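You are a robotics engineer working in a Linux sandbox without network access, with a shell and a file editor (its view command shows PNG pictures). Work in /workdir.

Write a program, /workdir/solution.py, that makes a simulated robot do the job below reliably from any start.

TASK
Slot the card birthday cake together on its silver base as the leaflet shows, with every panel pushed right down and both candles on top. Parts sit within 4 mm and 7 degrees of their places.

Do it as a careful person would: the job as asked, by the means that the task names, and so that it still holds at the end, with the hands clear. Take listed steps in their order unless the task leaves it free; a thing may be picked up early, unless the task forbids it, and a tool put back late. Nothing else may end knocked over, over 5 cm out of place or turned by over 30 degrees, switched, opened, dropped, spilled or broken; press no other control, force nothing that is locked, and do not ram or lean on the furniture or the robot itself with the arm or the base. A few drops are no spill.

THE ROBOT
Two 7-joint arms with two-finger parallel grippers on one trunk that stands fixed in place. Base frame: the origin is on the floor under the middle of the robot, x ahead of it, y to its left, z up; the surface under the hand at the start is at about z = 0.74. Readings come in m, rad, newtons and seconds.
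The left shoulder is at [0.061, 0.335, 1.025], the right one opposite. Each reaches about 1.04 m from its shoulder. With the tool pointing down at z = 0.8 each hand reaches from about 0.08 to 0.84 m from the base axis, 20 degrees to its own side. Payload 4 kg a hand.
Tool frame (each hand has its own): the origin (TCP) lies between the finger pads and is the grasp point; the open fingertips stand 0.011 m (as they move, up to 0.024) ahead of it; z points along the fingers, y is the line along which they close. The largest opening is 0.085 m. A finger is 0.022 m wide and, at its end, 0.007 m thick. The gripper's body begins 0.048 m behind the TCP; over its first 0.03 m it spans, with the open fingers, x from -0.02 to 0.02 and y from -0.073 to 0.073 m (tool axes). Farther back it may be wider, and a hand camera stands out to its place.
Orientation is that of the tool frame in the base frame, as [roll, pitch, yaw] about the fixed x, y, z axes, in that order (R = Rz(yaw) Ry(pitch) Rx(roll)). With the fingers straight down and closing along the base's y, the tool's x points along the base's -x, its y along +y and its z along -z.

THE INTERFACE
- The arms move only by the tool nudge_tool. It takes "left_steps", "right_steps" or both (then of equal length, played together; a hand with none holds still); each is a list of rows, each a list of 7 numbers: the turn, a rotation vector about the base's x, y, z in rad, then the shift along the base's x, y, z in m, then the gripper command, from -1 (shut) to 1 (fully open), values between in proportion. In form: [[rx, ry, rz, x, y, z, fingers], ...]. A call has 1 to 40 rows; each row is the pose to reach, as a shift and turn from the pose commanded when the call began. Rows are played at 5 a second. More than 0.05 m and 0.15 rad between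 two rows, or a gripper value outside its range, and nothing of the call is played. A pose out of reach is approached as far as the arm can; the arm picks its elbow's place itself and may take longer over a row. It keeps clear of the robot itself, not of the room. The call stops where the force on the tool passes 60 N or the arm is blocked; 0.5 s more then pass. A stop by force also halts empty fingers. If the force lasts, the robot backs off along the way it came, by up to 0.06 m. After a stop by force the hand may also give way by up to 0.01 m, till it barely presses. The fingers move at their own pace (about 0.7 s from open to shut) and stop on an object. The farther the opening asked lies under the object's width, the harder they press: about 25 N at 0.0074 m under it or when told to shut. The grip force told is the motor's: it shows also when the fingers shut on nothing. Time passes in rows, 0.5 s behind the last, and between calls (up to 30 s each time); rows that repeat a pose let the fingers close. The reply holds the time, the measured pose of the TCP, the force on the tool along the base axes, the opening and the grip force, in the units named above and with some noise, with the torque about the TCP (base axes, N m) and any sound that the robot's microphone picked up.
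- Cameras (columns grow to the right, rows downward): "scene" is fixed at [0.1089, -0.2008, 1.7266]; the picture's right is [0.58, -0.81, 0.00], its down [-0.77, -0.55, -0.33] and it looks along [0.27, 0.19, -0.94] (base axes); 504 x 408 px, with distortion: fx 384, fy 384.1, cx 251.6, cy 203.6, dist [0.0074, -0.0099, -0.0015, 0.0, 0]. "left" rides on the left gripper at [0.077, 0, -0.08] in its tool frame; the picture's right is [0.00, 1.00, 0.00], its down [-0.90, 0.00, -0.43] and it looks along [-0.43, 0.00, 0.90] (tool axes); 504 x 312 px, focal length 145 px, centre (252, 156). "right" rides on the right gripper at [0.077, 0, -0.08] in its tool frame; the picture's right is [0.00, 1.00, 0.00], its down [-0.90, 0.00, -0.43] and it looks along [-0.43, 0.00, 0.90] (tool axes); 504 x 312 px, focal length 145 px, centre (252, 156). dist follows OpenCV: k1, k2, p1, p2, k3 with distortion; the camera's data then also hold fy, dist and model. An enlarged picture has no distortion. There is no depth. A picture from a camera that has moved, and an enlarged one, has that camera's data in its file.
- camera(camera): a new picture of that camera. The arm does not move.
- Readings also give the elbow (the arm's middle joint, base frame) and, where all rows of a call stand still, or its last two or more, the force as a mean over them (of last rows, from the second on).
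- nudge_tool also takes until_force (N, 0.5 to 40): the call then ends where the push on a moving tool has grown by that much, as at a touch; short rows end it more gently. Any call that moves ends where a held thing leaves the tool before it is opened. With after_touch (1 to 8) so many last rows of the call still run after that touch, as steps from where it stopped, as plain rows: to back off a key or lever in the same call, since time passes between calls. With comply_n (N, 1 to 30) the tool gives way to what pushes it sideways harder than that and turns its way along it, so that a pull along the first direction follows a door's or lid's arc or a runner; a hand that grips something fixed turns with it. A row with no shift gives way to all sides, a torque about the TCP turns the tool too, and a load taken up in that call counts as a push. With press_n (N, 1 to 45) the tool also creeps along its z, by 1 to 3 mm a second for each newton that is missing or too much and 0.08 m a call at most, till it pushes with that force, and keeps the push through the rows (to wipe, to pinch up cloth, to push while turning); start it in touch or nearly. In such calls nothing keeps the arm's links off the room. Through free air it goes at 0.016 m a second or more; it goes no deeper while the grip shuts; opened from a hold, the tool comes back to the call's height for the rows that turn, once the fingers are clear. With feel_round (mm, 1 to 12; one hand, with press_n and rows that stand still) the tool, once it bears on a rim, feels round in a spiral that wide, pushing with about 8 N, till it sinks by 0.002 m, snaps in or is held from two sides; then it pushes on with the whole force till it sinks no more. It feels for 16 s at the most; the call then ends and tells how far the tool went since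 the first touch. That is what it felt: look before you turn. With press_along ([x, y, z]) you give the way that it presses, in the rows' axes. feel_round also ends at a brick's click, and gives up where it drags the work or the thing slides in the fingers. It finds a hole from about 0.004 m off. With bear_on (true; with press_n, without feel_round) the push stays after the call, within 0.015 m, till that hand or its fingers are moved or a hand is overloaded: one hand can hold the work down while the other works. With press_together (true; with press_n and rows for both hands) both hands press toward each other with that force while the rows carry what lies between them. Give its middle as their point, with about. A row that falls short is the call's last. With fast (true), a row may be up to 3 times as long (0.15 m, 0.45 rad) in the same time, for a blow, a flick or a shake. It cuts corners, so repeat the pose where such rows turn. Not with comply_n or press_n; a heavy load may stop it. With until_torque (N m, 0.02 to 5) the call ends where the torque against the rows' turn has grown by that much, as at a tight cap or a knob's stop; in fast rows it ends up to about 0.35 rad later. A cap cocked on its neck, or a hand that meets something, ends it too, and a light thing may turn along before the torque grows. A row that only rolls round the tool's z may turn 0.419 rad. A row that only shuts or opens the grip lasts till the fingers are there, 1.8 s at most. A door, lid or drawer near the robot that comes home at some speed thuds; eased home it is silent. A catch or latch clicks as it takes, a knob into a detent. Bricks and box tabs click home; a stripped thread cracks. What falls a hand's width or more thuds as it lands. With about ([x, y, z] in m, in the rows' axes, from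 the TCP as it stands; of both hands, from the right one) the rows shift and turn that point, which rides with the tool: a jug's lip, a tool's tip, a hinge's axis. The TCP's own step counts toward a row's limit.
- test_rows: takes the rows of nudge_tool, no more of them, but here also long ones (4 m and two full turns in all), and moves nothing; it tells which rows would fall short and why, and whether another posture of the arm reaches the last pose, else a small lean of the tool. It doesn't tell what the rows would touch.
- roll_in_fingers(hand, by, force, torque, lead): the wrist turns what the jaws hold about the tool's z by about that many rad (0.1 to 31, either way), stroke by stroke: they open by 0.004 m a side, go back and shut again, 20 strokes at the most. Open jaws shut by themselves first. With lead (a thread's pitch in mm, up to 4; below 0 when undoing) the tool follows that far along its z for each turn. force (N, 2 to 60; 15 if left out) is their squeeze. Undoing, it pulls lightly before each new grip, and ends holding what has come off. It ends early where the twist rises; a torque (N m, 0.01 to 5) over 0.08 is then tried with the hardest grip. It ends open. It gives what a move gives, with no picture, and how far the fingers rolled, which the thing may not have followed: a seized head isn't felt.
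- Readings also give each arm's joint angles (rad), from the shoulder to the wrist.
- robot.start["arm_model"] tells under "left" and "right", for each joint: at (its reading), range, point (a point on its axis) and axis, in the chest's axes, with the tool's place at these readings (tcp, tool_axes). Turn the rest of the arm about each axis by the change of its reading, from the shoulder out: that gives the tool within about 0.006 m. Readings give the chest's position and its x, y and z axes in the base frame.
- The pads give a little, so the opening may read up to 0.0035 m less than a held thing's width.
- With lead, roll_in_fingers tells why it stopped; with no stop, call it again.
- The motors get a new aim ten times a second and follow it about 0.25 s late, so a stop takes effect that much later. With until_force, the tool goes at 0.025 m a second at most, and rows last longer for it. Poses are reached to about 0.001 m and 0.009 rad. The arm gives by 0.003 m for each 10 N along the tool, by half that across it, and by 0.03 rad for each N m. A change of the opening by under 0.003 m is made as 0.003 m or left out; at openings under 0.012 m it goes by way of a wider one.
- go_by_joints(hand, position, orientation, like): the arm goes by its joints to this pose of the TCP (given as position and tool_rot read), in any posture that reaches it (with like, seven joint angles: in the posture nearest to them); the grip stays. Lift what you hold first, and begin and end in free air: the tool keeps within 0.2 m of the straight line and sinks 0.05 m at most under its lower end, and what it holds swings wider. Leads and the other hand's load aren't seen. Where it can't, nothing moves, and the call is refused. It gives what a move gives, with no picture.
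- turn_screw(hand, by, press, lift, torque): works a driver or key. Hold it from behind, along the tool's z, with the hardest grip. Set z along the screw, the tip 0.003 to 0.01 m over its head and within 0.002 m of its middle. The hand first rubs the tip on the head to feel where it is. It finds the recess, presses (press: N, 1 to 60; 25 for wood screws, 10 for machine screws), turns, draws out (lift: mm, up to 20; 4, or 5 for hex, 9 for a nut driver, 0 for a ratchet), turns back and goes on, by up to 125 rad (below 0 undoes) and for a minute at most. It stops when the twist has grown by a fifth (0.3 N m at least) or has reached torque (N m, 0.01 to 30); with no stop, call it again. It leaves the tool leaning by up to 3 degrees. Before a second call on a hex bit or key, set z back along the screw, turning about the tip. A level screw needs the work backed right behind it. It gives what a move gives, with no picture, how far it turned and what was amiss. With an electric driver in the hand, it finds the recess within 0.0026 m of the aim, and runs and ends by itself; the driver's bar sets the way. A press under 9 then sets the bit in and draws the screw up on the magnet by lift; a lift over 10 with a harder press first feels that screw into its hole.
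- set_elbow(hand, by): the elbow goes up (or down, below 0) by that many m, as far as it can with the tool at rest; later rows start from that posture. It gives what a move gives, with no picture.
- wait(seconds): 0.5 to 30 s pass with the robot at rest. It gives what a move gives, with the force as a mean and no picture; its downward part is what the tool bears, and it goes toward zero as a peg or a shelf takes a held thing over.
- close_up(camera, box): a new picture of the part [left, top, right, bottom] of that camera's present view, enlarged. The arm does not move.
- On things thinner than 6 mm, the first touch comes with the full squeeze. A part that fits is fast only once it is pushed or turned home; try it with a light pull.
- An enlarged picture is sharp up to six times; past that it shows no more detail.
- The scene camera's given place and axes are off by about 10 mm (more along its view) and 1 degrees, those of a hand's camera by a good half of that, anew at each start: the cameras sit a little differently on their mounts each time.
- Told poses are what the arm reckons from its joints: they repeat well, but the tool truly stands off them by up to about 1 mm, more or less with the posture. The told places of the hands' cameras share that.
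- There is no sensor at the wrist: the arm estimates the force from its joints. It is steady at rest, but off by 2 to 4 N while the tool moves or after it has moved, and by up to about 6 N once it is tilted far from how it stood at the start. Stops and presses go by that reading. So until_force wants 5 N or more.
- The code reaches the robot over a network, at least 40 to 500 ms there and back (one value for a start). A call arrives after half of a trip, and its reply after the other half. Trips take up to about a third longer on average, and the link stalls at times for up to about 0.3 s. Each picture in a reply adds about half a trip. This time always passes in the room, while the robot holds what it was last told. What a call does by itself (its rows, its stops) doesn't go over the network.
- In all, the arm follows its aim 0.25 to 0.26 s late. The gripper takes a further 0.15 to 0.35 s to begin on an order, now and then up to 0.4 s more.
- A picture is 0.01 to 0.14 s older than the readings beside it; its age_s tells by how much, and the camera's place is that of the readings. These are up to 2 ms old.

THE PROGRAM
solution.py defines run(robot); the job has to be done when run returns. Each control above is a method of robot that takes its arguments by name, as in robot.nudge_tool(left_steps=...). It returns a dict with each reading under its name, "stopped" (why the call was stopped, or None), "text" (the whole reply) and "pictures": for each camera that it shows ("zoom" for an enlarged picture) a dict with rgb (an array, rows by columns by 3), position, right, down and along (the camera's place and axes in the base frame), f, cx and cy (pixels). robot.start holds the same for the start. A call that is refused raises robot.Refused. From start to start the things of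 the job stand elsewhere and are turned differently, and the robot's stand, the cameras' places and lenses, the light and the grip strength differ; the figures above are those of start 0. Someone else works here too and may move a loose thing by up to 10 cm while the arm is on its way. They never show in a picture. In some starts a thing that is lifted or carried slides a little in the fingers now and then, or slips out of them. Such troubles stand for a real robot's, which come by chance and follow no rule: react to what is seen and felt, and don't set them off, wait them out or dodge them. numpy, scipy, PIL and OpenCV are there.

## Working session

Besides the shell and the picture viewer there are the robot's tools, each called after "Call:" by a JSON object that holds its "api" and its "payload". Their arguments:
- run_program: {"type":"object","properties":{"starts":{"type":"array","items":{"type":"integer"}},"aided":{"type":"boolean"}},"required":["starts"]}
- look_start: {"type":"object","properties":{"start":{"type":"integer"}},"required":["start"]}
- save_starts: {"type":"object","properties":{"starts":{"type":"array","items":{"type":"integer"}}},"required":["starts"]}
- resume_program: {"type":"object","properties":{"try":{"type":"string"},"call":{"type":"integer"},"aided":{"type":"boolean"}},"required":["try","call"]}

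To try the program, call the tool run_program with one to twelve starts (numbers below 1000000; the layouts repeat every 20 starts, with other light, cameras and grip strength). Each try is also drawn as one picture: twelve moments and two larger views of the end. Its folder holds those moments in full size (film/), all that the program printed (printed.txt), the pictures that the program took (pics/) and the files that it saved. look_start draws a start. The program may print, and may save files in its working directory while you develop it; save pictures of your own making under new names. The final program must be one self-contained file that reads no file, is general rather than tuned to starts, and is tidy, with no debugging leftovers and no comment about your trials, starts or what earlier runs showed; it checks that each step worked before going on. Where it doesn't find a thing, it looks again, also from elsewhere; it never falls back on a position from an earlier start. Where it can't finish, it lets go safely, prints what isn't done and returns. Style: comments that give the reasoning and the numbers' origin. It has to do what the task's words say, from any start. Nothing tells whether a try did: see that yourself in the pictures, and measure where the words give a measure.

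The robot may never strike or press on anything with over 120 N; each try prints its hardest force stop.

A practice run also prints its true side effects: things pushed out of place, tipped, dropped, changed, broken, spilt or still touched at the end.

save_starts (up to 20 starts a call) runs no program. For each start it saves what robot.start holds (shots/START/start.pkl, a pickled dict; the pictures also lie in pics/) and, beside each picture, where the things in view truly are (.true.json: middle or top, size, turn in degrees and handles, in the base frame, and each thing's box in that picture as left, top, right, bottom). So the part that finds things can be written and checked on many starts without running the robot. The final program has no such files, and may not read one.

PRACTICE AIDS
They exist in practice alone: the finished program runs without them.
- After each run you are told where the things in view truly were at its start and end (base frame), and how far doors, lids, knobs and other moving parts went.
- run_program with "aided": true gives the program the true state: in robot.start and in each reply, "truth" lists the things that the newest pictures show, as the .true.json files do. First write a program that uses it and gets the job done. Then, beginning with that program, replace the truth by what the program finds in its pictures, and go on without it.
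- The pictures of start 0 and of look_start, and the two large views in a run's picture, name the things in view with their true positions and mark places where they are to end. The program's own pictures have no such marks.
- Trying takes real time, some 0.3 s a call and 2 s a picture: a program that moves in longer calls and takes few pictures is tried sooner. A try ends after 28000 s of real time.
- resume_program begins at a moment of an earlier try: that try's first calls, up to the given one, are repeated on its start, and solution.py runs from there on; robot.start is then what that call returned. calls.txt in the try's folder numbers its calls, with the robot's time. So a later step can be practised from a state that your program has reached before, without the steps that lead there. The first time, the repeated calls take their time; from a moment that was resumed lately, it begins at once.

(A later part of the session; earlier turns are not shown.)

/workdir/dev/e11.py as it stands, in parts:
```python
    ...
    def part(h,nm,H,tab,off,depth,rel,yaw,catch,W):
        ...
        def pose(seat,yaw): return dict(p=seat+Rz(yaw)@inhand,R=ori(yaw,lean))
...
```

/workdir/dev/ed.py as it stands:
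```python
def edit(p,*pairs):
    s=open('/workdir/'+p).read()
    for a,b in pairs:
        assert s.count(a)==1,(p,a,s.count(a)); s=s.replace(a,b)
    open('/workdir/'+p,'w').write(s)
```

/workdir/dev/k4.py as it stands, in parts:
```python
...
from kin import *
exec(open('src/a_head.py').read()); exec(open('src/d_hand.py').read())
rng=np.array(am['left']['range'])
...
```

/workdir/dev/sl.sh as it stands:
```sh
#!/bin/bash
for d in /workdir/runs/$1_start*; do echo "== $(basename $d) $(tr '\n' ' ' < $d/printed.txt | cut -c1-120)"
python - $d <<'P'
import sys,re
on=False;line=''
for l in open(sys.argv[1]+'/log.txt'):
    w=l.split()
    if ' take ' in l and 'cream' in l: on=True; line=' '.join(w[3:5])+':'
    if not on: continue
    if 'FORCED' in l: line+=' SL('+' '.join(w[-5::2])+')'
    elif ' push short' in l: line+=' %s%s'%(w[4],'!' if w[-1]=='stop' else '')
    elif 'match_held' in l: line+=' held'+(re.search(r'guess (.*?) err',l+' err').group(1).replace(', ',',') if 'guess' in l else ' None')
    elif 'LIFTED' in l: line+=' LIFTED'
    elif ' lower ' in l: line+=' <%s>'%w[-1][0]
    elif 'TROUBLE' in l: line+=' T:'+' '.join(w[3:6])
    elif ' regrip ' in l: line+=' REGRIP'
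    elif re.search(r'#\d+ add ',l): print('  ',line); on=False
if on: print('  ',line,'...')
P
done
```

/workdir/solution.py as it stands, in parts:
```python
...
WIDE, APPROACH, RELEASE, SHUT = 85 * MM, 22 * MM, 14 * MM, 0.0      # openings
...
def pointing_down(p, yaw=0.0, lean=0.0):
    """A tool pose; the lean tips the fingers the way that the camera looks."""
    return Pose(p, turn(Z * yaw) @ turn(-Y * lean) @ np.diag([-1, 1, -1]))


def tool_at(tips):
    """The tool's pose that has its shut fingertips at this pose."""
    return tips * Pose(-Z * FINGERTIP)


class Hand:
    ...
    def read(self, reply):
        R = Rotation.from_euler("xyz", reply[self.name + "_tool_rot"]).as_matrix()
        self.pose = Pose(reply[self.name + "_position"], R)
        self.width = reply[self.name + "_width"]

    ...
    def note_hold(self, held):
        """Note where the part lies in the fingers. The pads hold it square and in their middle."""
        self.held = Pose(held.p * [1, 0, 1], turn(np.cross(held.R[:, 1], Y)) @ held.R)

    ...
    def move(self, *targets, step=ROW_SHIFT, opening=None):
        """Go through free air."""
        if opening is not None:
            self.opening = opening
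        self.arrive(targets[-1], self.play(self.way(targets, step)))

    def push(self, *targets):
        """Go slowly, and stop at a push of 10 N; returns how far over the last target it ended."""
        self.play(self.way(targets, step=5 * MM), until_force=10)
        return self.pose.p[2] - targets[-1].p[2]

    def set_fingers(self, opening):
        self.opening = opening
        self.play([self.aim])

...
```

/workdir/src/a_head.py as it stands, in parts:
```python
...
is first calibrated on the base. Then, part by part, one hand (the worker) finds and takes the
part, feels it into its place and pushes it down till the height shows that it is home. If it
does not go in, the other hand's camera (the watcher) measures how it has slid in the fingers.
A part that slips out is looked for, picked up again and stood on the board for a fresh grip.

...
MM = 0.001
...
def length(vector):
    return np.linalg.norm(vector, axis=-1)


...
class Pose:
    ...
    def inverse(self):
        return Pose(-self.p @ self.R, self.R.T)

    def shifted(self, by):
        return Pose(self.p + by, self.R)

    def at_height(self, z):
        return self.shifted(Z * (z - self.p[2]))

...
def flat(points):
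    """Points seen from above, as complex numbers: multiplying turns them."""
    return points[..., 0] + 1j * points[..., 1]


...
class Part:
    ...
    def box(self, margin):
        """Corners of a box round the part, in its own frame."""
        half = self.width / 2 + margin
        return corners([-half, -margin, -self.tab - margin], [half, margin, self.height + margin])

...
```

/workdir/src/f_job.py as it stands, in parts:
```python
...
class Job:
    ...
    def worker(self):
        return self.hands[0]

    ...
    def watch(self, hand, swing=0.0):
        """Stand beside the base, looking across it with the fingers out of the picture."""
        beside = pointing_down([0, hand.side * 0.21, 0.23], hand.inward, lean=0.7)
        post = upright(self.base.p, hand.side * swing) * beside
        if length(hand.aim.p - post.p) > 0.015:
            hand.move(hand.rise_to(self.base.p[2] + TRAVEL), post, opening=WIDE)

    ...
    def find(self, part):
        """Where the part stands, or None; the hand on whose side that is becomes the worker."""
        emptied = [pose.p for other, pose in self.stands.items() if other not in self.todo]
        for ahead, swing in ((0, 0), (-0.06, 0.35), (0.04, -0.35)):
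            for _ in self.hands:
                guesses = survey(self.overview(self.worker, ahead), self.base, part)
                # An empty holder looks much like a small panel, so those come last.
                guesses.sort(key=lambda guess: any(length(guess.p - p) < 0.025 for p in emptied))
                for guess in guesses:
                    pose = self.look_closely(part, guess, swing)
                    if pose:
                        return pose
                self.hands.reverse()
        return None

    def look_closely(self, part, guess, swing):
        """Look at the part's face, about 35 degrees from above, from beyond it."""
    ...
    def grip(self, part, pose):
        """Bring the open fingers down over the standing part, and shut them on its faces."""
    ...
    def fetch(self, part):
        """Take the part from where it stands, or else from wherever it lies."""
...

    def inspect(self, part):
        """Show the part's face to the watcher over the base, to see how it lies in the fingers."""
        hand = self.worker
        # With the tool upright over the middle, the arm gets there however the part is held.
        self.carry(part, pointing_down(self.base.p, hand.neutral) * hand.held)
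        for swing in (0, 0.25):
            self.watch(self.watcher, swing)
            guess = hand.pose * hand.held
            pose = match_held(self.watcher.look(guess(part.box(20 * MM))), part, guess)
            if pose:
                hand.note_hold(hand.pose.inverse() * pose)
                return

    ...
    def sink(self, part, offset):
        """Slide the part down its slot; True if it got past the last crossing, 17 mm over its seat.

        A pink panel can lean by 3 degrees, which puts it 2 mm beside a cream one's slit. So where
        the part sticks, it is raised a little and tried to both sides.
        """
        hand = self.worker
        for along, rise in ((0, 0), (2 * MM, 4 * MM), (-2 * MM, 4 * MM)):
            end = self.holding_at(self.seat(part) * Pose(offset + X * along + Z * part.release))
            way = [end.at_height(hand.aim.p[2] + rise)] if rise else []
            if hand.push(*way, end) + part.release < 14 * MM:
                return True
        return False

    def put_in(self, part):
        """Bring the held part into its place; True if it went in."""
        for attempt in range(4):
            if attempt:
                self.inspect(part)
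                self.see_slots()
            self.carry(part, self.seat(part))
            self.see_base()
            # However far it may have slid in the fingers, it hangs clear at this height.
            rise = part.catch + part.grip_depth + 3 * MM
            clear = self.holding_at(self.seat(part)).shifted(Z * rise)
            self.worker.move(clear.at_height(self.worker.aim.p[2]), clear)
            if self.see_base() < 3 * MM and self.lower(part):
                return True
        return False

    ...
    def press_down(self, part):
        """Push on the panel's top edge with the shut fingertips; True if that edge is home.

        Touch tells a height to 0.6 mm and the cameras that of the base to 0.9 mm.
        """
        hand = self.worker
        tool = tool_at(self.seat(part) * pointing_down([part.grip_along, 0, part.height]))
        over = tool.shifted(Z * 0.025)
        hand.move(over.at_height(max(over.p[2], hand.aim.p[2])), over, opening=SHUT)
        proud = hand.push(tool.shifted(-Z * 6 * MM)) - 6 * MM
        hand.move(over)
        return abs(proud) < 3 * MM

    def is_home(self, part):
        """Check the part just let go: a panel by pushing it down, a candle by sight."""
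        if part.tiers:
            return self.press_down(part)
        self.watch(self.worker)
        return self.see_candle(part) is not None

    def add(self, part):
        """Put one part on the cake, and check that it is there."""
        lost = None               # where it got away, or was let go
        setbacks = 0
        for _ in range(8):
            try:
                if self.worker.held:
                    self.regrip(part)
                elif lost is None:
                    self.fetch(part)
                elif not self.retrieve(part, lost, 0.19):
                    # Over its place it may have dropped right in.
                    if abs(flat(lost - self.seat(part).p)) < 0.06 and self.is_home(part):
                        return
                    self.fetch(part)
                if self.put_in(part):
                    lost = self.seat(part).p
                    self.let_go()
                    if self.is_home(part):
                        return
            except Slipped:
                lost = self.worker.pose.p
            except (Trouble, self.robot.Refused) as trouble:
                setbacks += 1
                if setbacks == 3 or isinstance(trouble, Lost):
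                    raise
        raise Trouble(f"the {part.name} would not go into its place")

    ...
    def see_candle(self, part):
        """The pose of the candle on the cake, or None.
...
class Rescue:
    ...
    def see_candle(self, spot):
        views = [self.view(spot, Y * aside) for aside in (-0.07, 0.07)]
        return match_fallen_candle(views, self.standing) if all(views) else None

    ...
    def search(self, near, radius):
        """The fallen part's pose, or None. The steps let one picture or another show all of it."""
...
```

View /tmp/a.png

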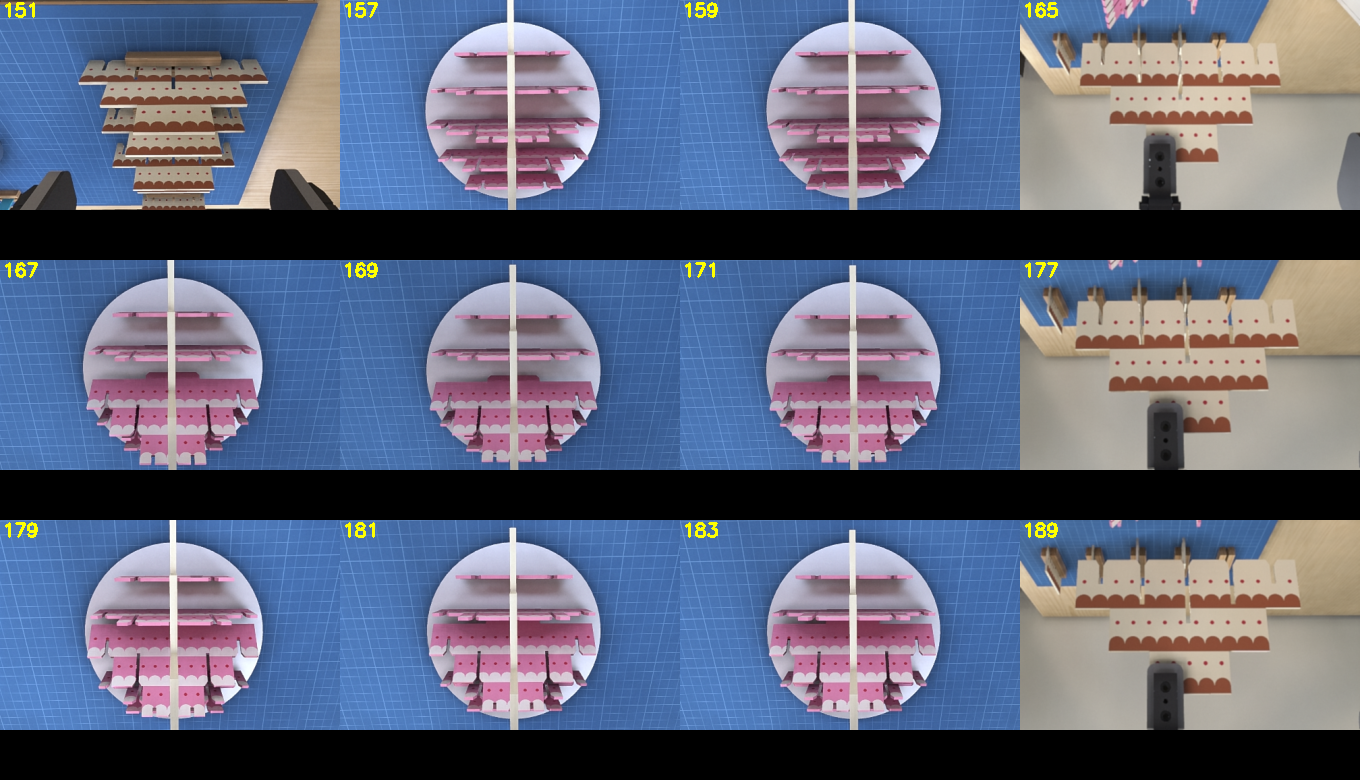

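```bash
cd /workdir && PYTHONPATH=dev python3 - <<'E'
from ed import edit
edit('src/f_job.py',
('''    def inspect(self, part):
        """Show the part's face to the watcher over the base, to see how it lies in the fingers."""
        hand = self.worker
''','''    def inspect(self, part, least=0.0):
        """Show the part's face to the watcher over the base, to see how it lies in the fingers.

        It counts as having slid if a corner is off by more than the least.
        """
        hand = self.worker
'''),
('''            if pose:
                hand.note_hold(hand.pose.inverse() * pose)
                return

    def seat(''','''            if pose:
                if length(pose(part.box(0)) - guess(part.box(0))).max() > least:
                    hand.note_hold(hand.pose.inverse() * pose)
                return

    def seat('''),
('''        """Slide the part down its slot; True if it got past the last crossing, 17 mm over its seat.

        A pink panel can lean by 3 degrees, which puts it 2 mm beside a cream one's slit. So where
        the part sticks, it is raised a little and tried to both sides.
        """
''','''        """Slide the part down its slot; True if it is deep enough to be let go.

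        A pink panel can lean by 3 degrees, which puts it 2 mm beside a cream one's slit. So a
        part that sticks before the last crossing, 17 mm over its seat, is raised a little and
        tried to both sides. From half its height on, where the slits bite (10 mm sooner if it
        has slid), it must not be drawn out askew: it would wedge and take pink panels along.
        """
'''),
('''            if hand.push(*way, end) + part.release < 14 * MM:
                return True
        return False
''','''            proud = hand.push(*way, end) + part.release
            if proud < 14 * MM:
                break
        return proud < part.height / 2 + 10 * MM
'''),
('''        """Bring the held part into its place; True if it went in."""
        for attempt in range(4):
''','''        """Bring the held part into its place; True if it went in."""
        if part.colour == "cream":
            # It meets nothing for half its way down, so no tap would tell that it has slid. The
            # two hands' cameras disagree by up to 2 mm.
            self.inspect(part, least=2.5 * MM)
        for attempt in range(4):
'''),
('''        """Push on the panel's top edge with the shut fingertips; True if that edge is home.

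        Touch tells a height to 0.6 mm and the cameras that of the base to 0.9 mm.
        """
        hand = self.worker
        tool = tool_at(self.seat(part) * pointing_down([part.grip_along, 0, part.height]))
        over = tool.shifted(Z * 0.025)
        hand.move(over.at_height(max(over.p[2], hand.aim.p[2])), over, opening=SHUT)
        proud = hand.push(tool.shifted(-Z * 6 * MM)) - 6 * MM
        hand.move(over)
        return abs(proud) < 3 * MM

    def is_home(self, part):
        """Check the part just let go: a panel by pushing it down, a candle by sight."""
        if part.tiers:
            return self.press_down(part)
        self.watch(self.worker)
        return self.see_candle(part) is not None
''','''        """Push on the panel's top edge with the shut fingertips; returns how high it stays."""
        hand = self.worker
        tool = tool_at(self.seat(part) * pointing_down([part.grip_along, 0, part.height]))
        hand.move(tool.at_height(max(tool.p[2] + 0.025, hand.aim.p[2])), opening=SHUT)
        proud = hand.push(tool.shifted(-Z * 6 * MM)) - 6 * MM
        hand.move(tool.shifted(Z * (proud + 0.025)))
        return proud

    def settle(self, part):
        """True if the part just let go is home: a candle by sight, a panel by pushing it down.

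        Touch tells a height to 0.6 mm and the cameras that of the base to 0.9 mm. A panel that
        stays higher has at least righted itself in its slot, and is gripped again.
        """
        if not part.tiers:
            self.watch(self.worker)
            return self.see_candle(part) is not None
        proud = self.press_down(part)
        if 3 * MM <= proud < part.catch:
            self.worker.set_fingers(RELEASE)
            self.grip(part, self.seat(part).shifted(Z * proud))
        return abs(proud) < 3 * MM
'''),
('''                    if abs(flat(lost - self.seat(part).p)) < 0.06 and self.is_home(part):
                        return
                    self.fetch(part)
''','''                    if abs(flat(lost - self.seat(part).p)) < 0.06 and self.settle(part):
                        return
                    if not self.worker.held:
                        self.fetch(part)
'''),
('''                    if self.is_home(part):
''','''                    if self.settle(part):
'''))
edit('src/a_head.py',
('''part, feels it into its place and pushes it down till the height shows that it is home. If it
does not go in, the other hand's camera (the watcher) measures how it has slid in the fingers.
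''','''part, feels it into its place and pushes it down till the height shows that it is home. The other
hand's camera (the watcher) measures whether and how a part has slid in the fingers.
'''))
E
grep -n "is_home" src/*.py dev/*.py; (cat src/*.py dev/wrap.py; sed 's/@WHEN@/late/' dev/x20.py) > solution.py; python -c "import ast;ast.parse(open('solution.py').read())"; sed -i "s/    elif ' regrip ' in l: line+=' REGRIP'/    elif ' regrip ' in l: line+=' REGRIP'\n    elif ' press_down ' in l: line+=' P'+w[-1]/" dev/sl.sh; sed -i "s/print('  ',line)/print('  ',line[:420])/; s/print('  ',line,'...')/print('  ',line[:600],'...')/" dev/sl.sh
```

```text
(no output)
```

Call:
{"api": "run_program", "payload": {"starts": [312,314,315,318,310,317], "aided": true}}

```text
start 312: the program ran to its end; ended at 723 s after 413 calls; force stops 0; side effects: none; picture: runs/063_start312/film.png
truly, at the start (base frame, m): low pink card panel middle [0.378, 0.405, 0.771], turned -90.0 degrees; medium pink card panel middle [0.547, 0.405, 0.785], turned -90.0 degrees; tall pink card panel middle [0.603, 0.405, 0.798], turned -90.0 degrees; medium pink card panel middle [0.491, 0.405, 0.785], turned -90.0 degrees; low pink card panel middle [0.434, 0.405, 0.771], turned -90.0 degrees; low cream card panel middle [0.434, -0.175, 0.767], turned -90.0 degrees; medium cream card panel middle [0.49, -0.175, 0.781], turned -90.0 degrees; tall cream card panel middle [0.602, -0.175, 0.794], turned -90.0 degrees; medium cream card panel middle [0.546, -0.175, 0.781], turned -90.0 degrees; low cream card panel middle [0.378, -0.175, 0.767], turned -90.0 degrees; card candle middle [0.375, 0.155, 0.777], turned -90.0 degrees; card candle middle [0.375, 0.075, 0.777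], turned -90.0 degrees; blue project board middle [0.49, 0.115, 0.751], turned -90.0 degrees; slotted silver base middle [0.515, 0.115, 0.756], turned -90.0 degrees; birthday cake leaflet middle [0.806, 0.153, 0.873], turned -85.0 degrees
truly, at the end (base frame, m): low pink card panel middle [0.459, 0.115, 0.774], turned -92.0 degrees; medium pink card panel middle [0.547, 0.112, 0.788], turned -92.0 degrees; tall pink card panel middle [0.517, 0.114, 0.801], turned -92.0 degrees; medium pink card panel middle [0.487, 0.114, 0.788], turned -92.0 degrees; low pink card panel middle [0.575, 0.111, 0.774], turned -92.0 degrees; low cream card panel middle [0.52, 0.171, 0.779], turned -2.0 degrees; medium cream card panel middle [0.516, 0.083, 0.793], turned -2.0 degrees; tall cream card panel middle [0.517, 0.113, 0.806], turned -2.0 degrees; medium cream card panel middle [0.519, 0.143, 0.793], turned -2.0 degrees; low cream card panel middle [0.515, 0.055, 0.779], turned 178.0 degrees; card candle middle [0.375, 0.155, 0.777], turned -90.0 degrees; card candle middle [0.375, 0.075, 0.777], turned -90.0 degrees; slotted silver base middle [0.517, 0.113, 0.756], turned -92.0 degrees; blue project board middle [0.49, 0.115, 0.751], turned -90.0 degrees; birthday cake leaflet middle [0.806, 0.153, 0.873], turned -85.0 degrees
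The cake is not finished: candles left out.
Not put in: candle, candle

start 314: the program ran to its end; ended at 2376 s after 1223 calls; force stops 0; side effects: none; picture: runs/063_start314/film.png
truly, at the start (base frame, m): low pink card panel middle [0.278, 0.305, 0.771], turned -90.0 degrees; medium pink card panel middle [0.447, 0.305, 0.785], turned -90.0 degrees; tall pink card panel middle [0.503, 0.305, 0.798], turned -90.0 degrees; medium pink card panel middle [0.391, 0.305, 0.785], turned -90.0 degrees; low pink card panel middle [0.334, 0.305, 0.771], turned -90.0 degrees; low cream card panel middle [0.334, -0.275, 0.767], turned -90.0 degrees; medium cream card panel middle [0.39, -0.275, 0.781], turned -90.0 degrees; tall cream card panel middle [0.502, -0.275, 0.794], turned -90.0 degrees; medium cream card panel middle [0.446, -0.275, 0.781], turned -90.0 degrees; low cream card panel middle [0.278, -0.275, 0.767], turned -90.0 degrees; card candle middle [0.275, 0.055, 0.777], turned -90.0 degrees; card candle middle [0.275, -0.025, 0.777], turned -90.0 degrees; birthday cake leaflet middle [0.705, 0.075, 0.873], turned -83.0 degrees; slotted silver base middle [0.415, 0.015, 0.756], turned -90.0 degrees; blue project board middle [0.39, 0.015, 0.751], turned -90.0 degrees
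truly, at the end (base frame, m): low pink card panel middle [0.367, 0.02, 0.774], turned -92.0 degrees; medium pink card panel middle [0.455, 0.017, 0.788], turned -92.0 degrees; tall pink card panel middle [0.425, 0.018, 0.801], turned -92.0 degrees; medium pink card panel middle [0.395, 0.019, 0.788], turned -92.0 degrees; low pink card panel middle [0.483, 0.015, 0.774], turned -92.0 degrees; low cream card panel middle [0.427, 0.076, 0.779], turned -2.0 degrees; medium cream card panel middle [0.424, -0.012, 0.793], turned -2.0 degrees; tall cream card panel middle [0.425, 0.018, 0.806], turned -2.0 degrees; medium cream card panel middle [0.427, 0.048, 0.793], turned -2.0 degrees; low cream card panel middle [0.428, 0.078, 0.794], turned -2.0 degrees; card candle middle [0.275, 0.055, 0.777], turned -90.0 degrees; card candle middle [0.275, -0.025, 0.777], turned -90.0 degrees; slotted silver base middle [0.425, 0.017, 0.756], turned -92.0 degrees; blue project board middle [0.39, 0.015, 0.751], turned -90.0 degrees; birthday cake leaflet middle [0.705, 0.075, 0.873], turned -83.0 degrees
The cake is not finished: the low cream panel would not go into its place.
Not put in: low cream panel, low cream panel, candle, candle

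start 315: the program ran to its end; ended at 734 s after 410 calls; force stops 0; side effects: none; picture: runs/063_start315/film.png
truly, at the start (base frame, m): low pink card panel middle [0.378, 0.355, 0.771], turned -90.0 degrees; medium pink card panel middle [0.547, 0.355, 0.785], turned -90.0 degrees; tall pink card panel middle [0.603, 0.355, 0.798], turned -90.0 degrees; medium pink card panel middle [0.491, 0.355, 0.785], turned -90.0 degrees; low pink card panel middle [0.434, 0.355, 0.771], turned -90.0 degrees; low cream card panel middle [0.434, -0.225, 0.767], turned -90.0 degrees; medium cream card panel middle [0.49, -0.225, 0.781], turned -90.0 degrees; tall cream card panel middle [0.602, -0.225, 0.794], turned -90.0 degrees; medium cream card panel middle [0.546, -0.225, 0.781], turned -90.0 degrees; low cream card panel middle [0.378, -0.225, 0.767], turned -90.0 degrees; card candle middle [0.375, 0.105, 0.777], turned -90.0 degrees; card candle middle [0.375, 0.025, 0.777], turned -90.0 degrees; slotted silver base middle [0.515, 0.065, 0.756], turned -90.0 degrees; blue project board middle [0.49, 0.065, 0.751], turned -90.0 degrees; birthday cake leaflet middle [0.805, 0.116, 0.873], turned -101.0 degrees
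truly, at the end (base frame, m): low pink card panel middle [0.457, 0.065, 0.774], turned -90.0 degrees; medium pink card panel middle [0.545, 0.065, 0.788], turned -90.0 degrees; tall pink card panel middle [0.515, 0.065, 0.801], turned -90.0 degrees; medium pink card panel middle [0.485, 0.066, 0.788], turned -90.0 degrees; low pink card panel middle [0.573, 0.065, 0.774], turned -90.0 degrees; low cream card panel middle [0.434, -0.225, 0.767], turned -90.0 degrees; medium cream card panel middle [0.49, -0.225, 0.781], turned -90.0 degrees; tall cream card panel middle [0.585, 0.065, 0.822], turned 0.0 degrees; medium cream card panel middle [0.546, -0.225, 0.781], turned -90.0 degrees; low cream card panel middle [0.378, -0.225, 0.767], turned -90.0 degrees; card candle middle [0.375, 0.105, 0.777], turned -90.0 degrees; card candle middle [0.375, 0.025, 0.777], turned -90.0 degrees; slotted silver base middle [0.515, 0.065, 0.756], turned -90.0 degrees; blue project board middle [0.49, 0.065, 0.751], turned -90.0 degrees; birthday cake leaflet middle [0.805, 0.116, 0.873], turned -101.0 degrees
The cake is not finished: the right hand did not get there: out of reach.
Not put in: tall cream panel, medium cream panel, medium cream panel, low cream panel, low cream panel, candle, candle

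start 318: the program ran to its end; ended at 2185 s after 1437 calls; force stops 0; side effects: none; picture: runs/063_start318/film.png
truly, at the start (base frame, m): low pink card panel middle [0.428, 0.355, 0.771], turned -90.0 degrees; medium pink card panel middle [0.597, 0.355, 0.785], turned -90.0 degrees; tall pink card panel middle [0.653, 0.355, 0.798], turned -90.0 degrees; medium pink card panel middle [0.541, 0.355, 0.785], turned -90.0 degrees; low pink card panel middle [0.484, 0.355, 0.771], turned -90.0 degrees; low cream card panel middle [0.484, -0.225, 0.767], turned -90.0 degrees; medium cream card panel middle [0.54, -0.225, 0.781], turned -90.0 degrees; tall cream card panel middle [0.652, -0.225, 0.794], turned -90.0 degrees; medium cream card panel middle [0.596, -0.225, 0.781], turned -90.0 degrees; low cream card panel middle [0.428, -0.225, 0.767], turned -90.0 degrees; card candle middle [0.425, 0.105, 0.777], turned -90.0 degrees; card candle middle [0.425, 0.025, 0.777], turned -90.0 degrees; slotted silver base middle [0.565, 0.065, 0.756], turned -90.0 degrees; blue project board middle [0.54, 0.065, 0.751], turned -90.0 degrees; birthday cake leaflet middle [0.863, 0.095, 0.873], turned -97.0 degrees
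truly, at the end (base frame, m): low pink card panel middle [0.511, 0.072, 0.774], turned -89.0 degrees; medium pink card panel middle [0.599, 0.072, 0.788], turned -89.0 degrees; tall pink card panel middle [0.569, 0.072, 0.801], turned -89.0 degrees; medium pink card panel middle [0.539, 0.072, 0.788], turned -89.0 degrees; low pink card panel middle [0.627, 0.073, 0.774], turned -89.0 degrees; low cream card panel middle [0.568, 0.13, 0.779], turned 1.0 degrees; medium cream card panel middle [0.57, 0.042, 0.793], turned 0.0 degrees; tall cream card panel middle [0.569, 0.072, 0.806], turned 0.0 degrees; medium cream card panel middle [0.569, 0.102, 0.793], turned 0.0 degrees; low cream card panel middle [0.57, 0.014, 0.779], turned 0.0 degrees; card candle middle [0.425, 0.105, 0.777], turned -90.0 degrees; card candle middle [0.425, 0.025, 0.777], turned -90.0 degrees; slotted silver base middle [0.569, 0.072, 0.756], turned -89.0 degrees; blue project board middle [0.54, 0.065, 0.751], turned -90.0 degrees
The cake is not finished: the low cream panel was not found.
Not put in: low cream panel, candle, candle

start 310: the program ran to its end; ended at 838 s after 404 calls; force stops 0; side effects: none; picture: runs/063_start310/film.png
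truly, at the start (base frame, m): low pink card panel middle [0.428, 0.255, 0.771], turned -90.0 degrees; medium pink card panel middle [0.597, 0.255, 0.785], turned -90.0 degrees; tall pink card panel middle [0.653, 0.255, 0.798], turned -90.0 degrees; medium pink card panel middle [0.541, 0.255, 0.785], turned -90.0 degrees; low pink card panel middle [0.484, 0.255, 0.771], turned -90.0 degrees; low cream card panel middle [0.484, -0.325, 0.767], turned -90.0 degrees; medium cream card panel middle [0.54, -0.325, 0.781], turned -90.0 degrees; tall cream card panel middle [0.652, -0.325, 0.794], turned -90.0 degrees; medium cream card panel middle [0.596, -0.325, 0.781], turned -90.0 degrees; low cream card panel middle [0.428, -0.325, 0.767], turned -90.0 degrees; card candle middle [0.425, 0.005, 0.777], turned -90.0 degrees; card candle middle [0.425, -0.075, 0.777], turned -90.0 degrees; slotted silver base middle [0.565, -0.035, 0.756], turned -90.0 degrees; blue project board middle [0.54, -0.035, 0.751], turned -90.0 degrees
truly, at the end (base frame, m): low pink card panel middle [0.509, -0.029, 0.774], turned -90.0 degrees; medium pink card panel middle [0.596, -0.028, 0.789], turned -90.0 degrees; tall pink card panel middle [0.567, -0.028, 0.801], turned 90.0 degrees; medium pink card panel middle [0.537, -0.028, 0.788], turned -90.0 degrees; low pink card panel middle [0.625, -0.028, 0.774], turned -90.0 degrees; low cream card panel middle [0.484, -0.325, 0.767], turned -90.0 degrees; medium cream card panel middle [0.54, -0.325, 0.781], turned -90.0 degrees; tall cream card panel middle [0.621, -0.029, 0.83], turned 0.0 degrees; medium cream card panel middle [0.596, -0.325, 0.781], turned -90.0 degrees; low cream card panel middle [0.428, -0.325,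 0.767], turned -90.0 degrees; card candle middle [0.425, 0.005, 0.777], turned -90.0 degrees; card candle middle [0.425, -0.075, 0.777], turned -90.0 degrees; slotted silver base middle [0.567, -0.028, 0.756], turned -90.0 degrees; blue project board middle [0.54, -0.035, 0.751], turned -90.0 degrees; birthday cake leaflet middle [0.859, -0.118, 0.873], turned -78.0 degrees
The cake is not finished: the left hand did not get there: out of reach.
Not put in: tall cream panel, medium cream panel, medium cream panel, low cream panel, low cream panel, candle, candle

start 317: the program ran to its end; ended at 565 s after 301 calls; force stops 0; side effects: none; picture: runs/063_start317/film.png
truly, at the start (base frame, m): low pink card panel middle [0.428, 0.355, 0.771], turned -90.0 degrees; medium pink card panel middle [0.597, 0.355, 0.785], turned -90.0 degrees; tall pink card panel middle [0.653, 0.355, 0.798], turned -90.0 degrees; medium pink card panel middle [0.541, 0.355, 0.785], turned -90.0 degrees; low pink card panel middle [0.484, 0.355, 0.771], turned -90.0 degrees; low cream card panel middle [0.484, -0.225, 0.767], turned -90.0 degrees; medium cream card panel middle [0.54, -0.225, 0.781], turned -90.0 degrees; tall cream card panel middle [0.652, -0.225, 0.794], turned -90.0 degrees; medium cream card panel middle [0.596, -0.225, 0.781], turned -90.0 degrees; low cream card panel middle [0.428, -0.225, 0.767], turned -90.0 degrees; card candle middle [0.425, 0.105, 0.777], turned -90.0 degrees; card candle middle [0.425, 0.025, 0.777], turned -90.0 degrees; slotted silver base middle [0.565, 0.065, 0.756], turned -90.0 degrees; blue project board middle [0.54, 0.065, 0.751], turned -90.0 degrees; birthday cake leaflet middle [0.859, -0.023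, 0.873], turned -95.0 degrees
truly, at the end (base frame, m): low pink card panel middle [0.509, 0.067, 0.774], turned -89.0 degrees; medium pink card panel middle [0.597, 0.068, 0.788], turned -89.0 degrees; tall pink card panel middle [0.567, 0.068, 0.801], turned -89.0 degrees; medium pink card panel middle [0.537, 0.067, 0.788], turned -89.0 degrees; low pink card panel middle [0.625, 0.068, 0.774], turned -89.0 degrees; low cream card panel middle [0.566, 0.125, 0.779], turned 1.0 degrees; medium cream card panel middle [0.567, 0.038, 0.793], turned 0.0 degrees; tall cream card panel middle [0.567, 0.068, 0.806], turned 1.0 degrees; medium cream card panel middle [0.567, 0.097, 0.793], turned 1.0 degrees; low cream card panel middle [0.568, 0.01, 0.779], turned 1.0 degrees; card candle middle [0.425, 0.105, 0.777], turned -90.0 degrees; card candle middle [0.425, 0.025, 0.777], turned -90.0 degrees; slotted silver base middle [0.567, 0.067, 0.756], turned -89.0 degrees; birthday cake leaflet middle [0.859, -0.023, 0.873], turned -95.0 degrees; blue project board middle [0.54, 0.065, 0.751], turned -90.0 degrees
The cake is not finished: candles left out.
Not put in: candle, candle
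```

```bash
cd /workdir && cp old/final_run058_059.py solution.py; dev/sl.sh 063
```

```text
== 063_start310 The cake is not finished: the left hand did not get there: out of reach. Not put in: tall cream panel, medium cream pane
   tall cream: held[-5.1,-1.7,-16.2] tilt -8.1 SL(-5.2 6.2 0.9) -0.4 41.7! T:it slipped out T:the right hand 0.3 P-5.7 T:the left hand T:the left hand T:the left hand ...
== 063_start312 The cake is not finished: candles left out. Not put in: candle, candle 
   tall cream: held[-1.2,1.6,-1.2] tilt 0.1 SL(5.0 5.8 -0.2) -0.2 41.7! 42.0! 41.6! <T> 46.7! P40.7 -1.1 held[-24.4,1.5,-6.4] tilt 28.7 3.4 -0.2 REGRIP held[-0.7,1.2,-0.8] tilt 0.0 -1.2 -0.9 <T> 4.1 P-1.9
   medium cream: held[-1.4,1.2,-1.5] tilt 0.1 SL(-3.8 5.4 0.7) -0.3 29.6! 7.1! 5.9 <T> 4.6 P-1.4
   medium cream: held[-1.0,1.1,-1.3] tilt 0.1 SL(3.5 4.2 -0.2) -0.5 29.5! 30.2! 28.9! <T> 4.2 P-1.8
   low cream: held[-1.0,1.9,-1.0] tilt 0.5 SL(-4.1 4.8 1.8) -0.3 -0.3 <T> 4.3 P-1.7
   low cream: T:it slipped out 2.6 0.4 0.6 0.4 0.4 0.4 0.3 0.5 2.6 0.3 0.2 0.2 0.4 0.3 2.6 0.3 0.5 0.8 0.5 0.5 0.2 2.2 0.3 0.4 0.6! 2.4 0.3 0.4 0.3 2.7 0.3 0.5 0.4 0.3 held[-3.7,2.1,-1.1] tilt -5.9 2.8 0.4 REGRIP held[0.0,1.4,-1.2] tilt 0.3 SL(4.1 3.8 -0.7) 0.3 14.5! -0.0 <T> 5.1 P-0.9
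== 063_start314 The cake is not finished: the low cream panel would not go into its place. Not put in: low cream panel, low cream panel,
   tall cream: held[0.4,0.0,-0.1] tilt 0.0 SL(-5.1 2.0 -1.5) 0.2 69.1! 22.4! 22.3! <T> 4.6 P-1.4
   medium cream: held[1.2,0.2,-0.3] tilt 0.1 SL(-3.6 6.5 -0.3) -0.2 44.0! 42.7! 43.6! <F> held[0.9,0.3,-6.6] tilt 3.8 -0.2 -0.1 <T> 4.6 P-1.4
   medium cream: held[1.7,0.6,0.1] tilt 0.0 SL(5.7 4.7 -0.8) 0.1 30.7! 30.5! 8.7! <T> 1.1 P-4.9 0.2 P-5.8 T:the medium cream 5.4! P-0.6
   low cream: held[1.5,0.3,-0.2] tilt 0.5 3.4 3.4 3.5 3.4 3.4 <F> held[1.7,0.5,-0.4] tilt 0.4 3.2 3.2 3.4 3.2 3.2 <F> held[-0.0,0.7,-0.1] tilt 0.2 3.0 3.0 3.0 3.0 2.8 <F> held[0.2,0.9,0.7] tilt 0.2 3.5 3.5 3.2 3.3 3.5 <F> held[-0.1,0.6,-0.2] tilt 0.2 3.6! -0.2 REGRIP held[0.5,0.6,-0.2] tilt 0.2 3.7 3.7 3.7 3.9 3.8 <F> held[0.3,0.7,-0.5] tilt 0.2 -0.8 9.0! 8.9! 8.9! <T> 17.2! P11.2 0.5 T:the fingers missed 20.4! P14.4 -0.4 T:the fingers missed 20.1! P14.1 0.3 T:the fingers missed 19.8! P13.8 -0.8 T:the fingers missed 20.2! P14.2 -0.2 T:the fingers missed 20.1! P14.1 0.0 T:the fingers missed T:the  ...
== 063_start315 The cake is not finished: the right hand did not get there: out of reach. Not put in: tall cream panel, medium cream pan
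   tall cream: held[0.2,0.4,1.7] tilt 0.1 SL(-4.5 6.9 0.2) -0.3 43.7! 43.7! 44.0! <T> 28.2! P22.2 -0.8 T:the fingers missed -0.3 P-6.3 T:the right hand -0.1 P-6.1 T:the right hand -0.6 P-6.6 T:the right hand ...
== 063_start317 The cake is not finished: candles left out. Not put in: candle, candle 
   tall cream: held[0.8,0.5,0.6] tilt 0.1 SL(4.0 4.9 0.5) -0.4 0.9 <T> 5.4 P-0.6
   medium cream: held[1.0,0.1,0.2] tilt 0.1 SL(-5.4 3.8 1.2) -0.4 30.7! 30.5! 30.9! <T> 36.6! P30.6 -0.6 held[5.7,0.7,0.3] tilt 0.0 3.8 -0.7 REGRIP held[0.6,0.4,0.1] tilt 0.1 -0.1 -0.3 <T> 5.2 P-0.8
   medium cream: held[0.4,0.4,0.2] tilt 0.0 SL(-4.8 3.8 -1.1) -0.6 18.3! 13.0! 12.6! <T> 5.5 P-0.5
   low cream: held[0.7,0.4,0.1] tilt 0.2 SL(3.6 3.7 -1.6) -0.1 14.7! 0.8 <T> 5.8 P-0.2
   low cream: held[0.4,0.6,0.1] tilt 0.1 SL(-4.4 3.6 0.9) 0.4 15.9! -0.1 <T> 5.5! P-0.5
== 063_start318 The cake is not finished: the low cream panel was not found. Not put in: low cream panel, candle, candle 
   tall cream: held[1.5,0.6,-0.7] tilt 0.1 SL(5.6 3.1 1.0) 0.1 -0.0 <T> 3.7 P-2.3
   medium cream: held[1.7,0.3,-0.8] tilt 0.1 SL(2.6 5.2 0.6) -0.0 0.6 <T> 3.5 P-2.5
   medium cream: held[1.6,0.9,-0.3] tilt 0.2 SL(3.5 4.3 -0.7) -0.0 0.3 <T> 3.6 P-2.4
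   low cream: held[1.6,0.7,-0.4] tilt 0.9 SL(4.0 2.1 1.0) 0.3 13.0! 15.2! 14.6! <T> 3.4 P-2.6
   low cream: held[1.7,0.7,0.1] tilt 0.6 SL(4.8 5.1 1.9) -0.1 17.5! 17.4! 18.6! <T> -0.7 P-6.7 -0.5 -0.2 -0.3 T:it is out T:the low cream T:the low cream T:the low cream ...
```

```bash
cd /workdir && python3 - <<'E'
import glob,re,numpy as np
rows=[]
for f in sorted(glob.glob('runs/*/log.txt')):
    L=open(f).read().split('\n'); v={'pink':[],'cream':[]}
    for i,l in enumerate(L):
        if ' press_down ' in l and 'short' in L[i-1]:
            v['pink' if 'pink' in l else 'cream'].append(float(L[i-1].split('short')[1].split()[0])-6)
    if len(v['pink'])>=5 and len(v['cream'])>=3 and int(f[5:8])>=30:
        rows.append((f[5:-8],np.median(v['pink']),np.median(v['cream']),min(v['pink']),min(v['cream']),max(v['pink']+v['cream'])))
A=np.array([r[1:] for r in rows]); print(len(A)); print('mean',A.mean(0).round(2),'sd',A.std(0).round(2))
for r in rows:
    if min(r[3:5])<-2.3 or r[5]>1.5: print(r[0],np.round(r[1:],1))
E
grep -n "" runs/063_start318/log.txt | grep -A16 "SLIDE low cream panel tilt 4.8" | cut -c1-170; grep -n "" runs/063_start314/log.txt | grep -A11 "tilt 5.7 dz" | cut -c1-170;  grep "track_base" runs/063_start314/log.txt | awk '$1>400' | head -8 | cut -c1-150
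```

```text
38
mean [-0.9  -1.24 -1.05 -2.01  2.3 ] sd [0.64 1.06 0.61 1.86 9.07]
042_start5 [-0.8 -1.  -1.1 -6.1 -0.6]
051_start47 [-0.8 -0.8 -1.  -6.3 -0.6]
051_start52 [-1.6 -2.2 -1.7 -2.5 -1.4]
057_start71 [-1.9 -2.4 -1.9 -2.6 -1.7]
062_start312 [-2.4 -2.3 -2.4 -2.4 -2.2]
062_start318 [-1.9 -2.7 -2.1 -2.7 -1.8]
063_start312 [-2.1 -1.6 -2.1 -1.9 40.7]
063_start314 [-0.6 -0.6 -0.7 -6.7 14.4]
063_start315 [-0.3 -6.2 -0.5 -6.6 22.2]
063_start317 [-0.3 -0.5 -0.5 -0.8 30.6]
063_start318 [-1.6 -2.5 -1.8 -6.7 -1.4]
205: 423.7 FORCED SLIDE low cream panel tilt 4.8 dz 5.1 dx 1.9
206: 425.5 #256 track_base moved [-0.72, 0.31] yaw -0.19 err [-1.4, 1.5, 1.3] tyaw -90.0 ttilt 0 
207: 427.2 #258 track_base moved [0.13, 0.07] yaw -0.19 err [-1.3, 1.5, 1.3] tyaw -90.0 ttilt 0 
208: 429.8 #259 push short -0.1 lat [-0.38, 0.57] F [0.1, -2.1, 0.3]  
209: 429.8 #259 note [0.0, 0.0] True 
210: 431.2 #260 push short 17.5 lat [-0.49, 0.06] F [1.2, -1.6, 1.1] stop 
211: 433.1 #261 push short 17.4 lat [-1.68, 0.47] F [1.1, -0.9, -0.5] stop 
212: 434.8 #262 push short 18.6 lat [-1.98, -0.44] F [0.5, 0.3, 0.4] stop 
213: 434.8 #262 lower low cream panel True 
214: 442.2 #267 push short -0.7 lat [-0.44, 0.48] F [-0.7, -2.3, -0.1]  
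215: 443.2 #268 press_down low cream panel -6.7 
216: 447.5 #270 swing None 
217: 447.5 #270 unwind right off [-0.2, 0.2, -0.2] q [0.206, 0.468, 0.372, 1.215, -0.168, 1.489, 0.141] 
218: 450.5 #271 swing None 
219: 450.5 #271 unwind left off [0.6, -0.1, 0.8] q [0.876, 0.595, 0.424, 1.237, -0.234, 1.356, -0.469] 
220: 450.5 #272 match_fallen None 
221: 452.2 #273 swing None 
177: 380.7 FORCED SLIDE medium cream panel tilt 5.7 dz 4.7 dx -0.8
178: 382.4 #220 track_base moved [-0.2, -0.14] yaw -1.19 err [-0.5, 0.2, 0.5] tyaw -91.0 ttilt 0 
179: 384.2 #222 track_base moved [-0.03, -0.04] yaw -1.19 err [-0.6, 0.1, 0.5] tyaw -91.0 ttilt 0 
180: 387.0 #223 push short 0.1 lat [-0.08, 0.19] F [0.4, 0.4, 0.9]  
181: 387.0 #223 note [0.0, 0.0] True 
182: 389.1 #224 push short 30.7 lat [-2.38, -0.02] F [1.0, -0.2, 2.5] stop 
183: 390.7 #225 push short 30.5 lat [-3.56, -0.46] F [1.6, -1.2, 3.3] stop 
184: 393.2 #226 push short 8.7 lat [-0.82, 0.25] F [1.0, 0.1, 1.5] stop 
185: 393.2 #226 lower medium cream panel True 
186: 400.1 #231 push short 1.1 lat [0.17, -0.46] F [0.5, -0.3, 1.2]  
187: 401.1 #232 press_down medium cream panel -4.9 
188: 405.6 #233 swing None 
 549.8 #300 track_base moved [1.45, 7.37] yaw -1.19 err [-0.1, 0.5, 0.5] tyaw -91.0 ttilt 0 
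1223.1 #644 track_base moved [0.09, -0.09] yaw -1.19 err [-0.0, 0.4, 0.5] tyaw -91.0 ttilt 0 
1262.8 #669 track_base moved [-0.24, 0.37] yaw -1.19 err [-0.3, 0.8, 0.5] tyaw -91.0 ttilt 0 
1264.7 #671 track_base moved [0.02, -0.3] yaw -1.19 err [-0.2, 0.5, 0.5] tyaw -91.0 ttilt 0 
1425.8 #748 track_base moved [1.11, -6.96] yaw -1.19 err [-0.1, 0.5, 0.5] tyaw -92.0 ttilt 0 
1468.4 #775 track_base moved [-0.32, 0.32] yaw -1.19 err [-0.5, 0.8, 0.5] tyaw -92.0 ttilt 0 
1470.3 #777 track_base moved [0.32, 0.06] yaw -1.19 err [-0.1, 0.9, 0.5] tyaw -92.0 ttilt 0 
1483.8 #786 track_base moved [-0.25, 0.05] yaw -1.19 err [-0.4, 1.0, 0.5] tyaw -92.0 ttilt 0 
```

```bash
cd /workdir && for r in 062_start318 063_start318 063_start310; do echo == $r; python3 - $r <<'E'
import sys,re
L=open('/workdir/runs/%s/log.txt'%sys.argv[1]).read().split('\n')
for i,l in enumerate(L):
    m=re.search(r'track_base moved \[(.*?), (.*?)\]',l)
    if m and abs(float(m.group(1)))+abs(float(m.group(2)))>3.5:
        for k in L[max(0,i-7):i+1]:
            if not re.search('swing|unwind|match_fallen',k): print(k[:130])
        print('--')
E
done; for r in 042_start5 051_start47; do echo == $r; grep -B6 -A3 "press_down.*cream.*False" runs/$r/log.txt | grep -v "swing\|unwind" | cut -c1-120 | head -14; done
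```

```text
== 062_start318
== 063_start318
 390.8 #234 push short 13.0 lat [-0.07, -0.14] F [-1.1, 0.2, -0.7] stop 
 392.4 #235 push short 15.2 lat [-0.43, -0.53] F [0.6, 0.2, 0.7] stop 
 394.2 #236 push short 14.6 lat [-1.58, -0.24] F [-0.5, 0.3, 0.7] stop 
 394.2 #236 lower low cream panel True 
 401.4 #241 push short 3.4 lat [0.27, -0.53] F [0.3, 0.9, 6.0]  
 402.4 #242 press_down low cream panel -2.6 
 402.4 #242 add low cream panel None (1.3s)
 404.2 #244 track_base moved [0.49, -4.08] yaw -0.19 err [-0.7, 1.1, 1.3] tyaw -90.0 ttilt 0 
--
== 063_start310
 113.0 #49 push short 3.6 lat [0.1, -0.12] F [-4.1, -1.5, 7.4]  
 114.1 #50 push short -0.4 lat [0.1, -0.12] F [-1.6, -0.4, 0.4]  
 115.9 #51 push short 0.4 lat [0.28, 0.27] F [-0.9, -0.3, 0.1]  
 117.8 #52 push short 1.7 lat [-0.16, 0.21] F [-2.4, -0.8, 3.8]  
 120.4 #54 track_base moved [2.14, 8.19] yaw -0.26 err [-0.6, -0.2, 0.3] tyaw -90.0 ttilt 0 
--
== 042_start5
 774.2 #390 match_fallen None 
 780.3 #393 match_fallen None 
 780.3 #393 retrieve low cream panel False (7.2s)
 785.7 #395 push short -0.1 lat [0.25, -0.08] F [-0.4, 1.2, 1.2]  
 786.8 #396 press_down low cream panel False 
 791.1 #399 survey low cream panel [([88.0, 291.0], -90), ([33.0, 290.0], -91), ([-21.0, 290.0], -90), ([-76.0, 290.0], 
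 794.7 #401 match_standing None 
== 051_start47
 602.7 #331 match_fallen None 
 607.7 #334 match_fallen None 
 607.7 #334 retrieve low cream panel False (7.1s)
 612.8 #336 push short -0.3 lat [-0.14, -0.28] F [0.2, -1.2, 0.8]  
 613.9 #337 press_down low cream panel False 
 618.2 #340 survey low cream panel [([87.0, 290.0], -90), ([32.0, 290.0], -90), ([-22.0, 289.0], -90), ([-77.0, 290.0], 
 621.8 #342 match_standing None 
```

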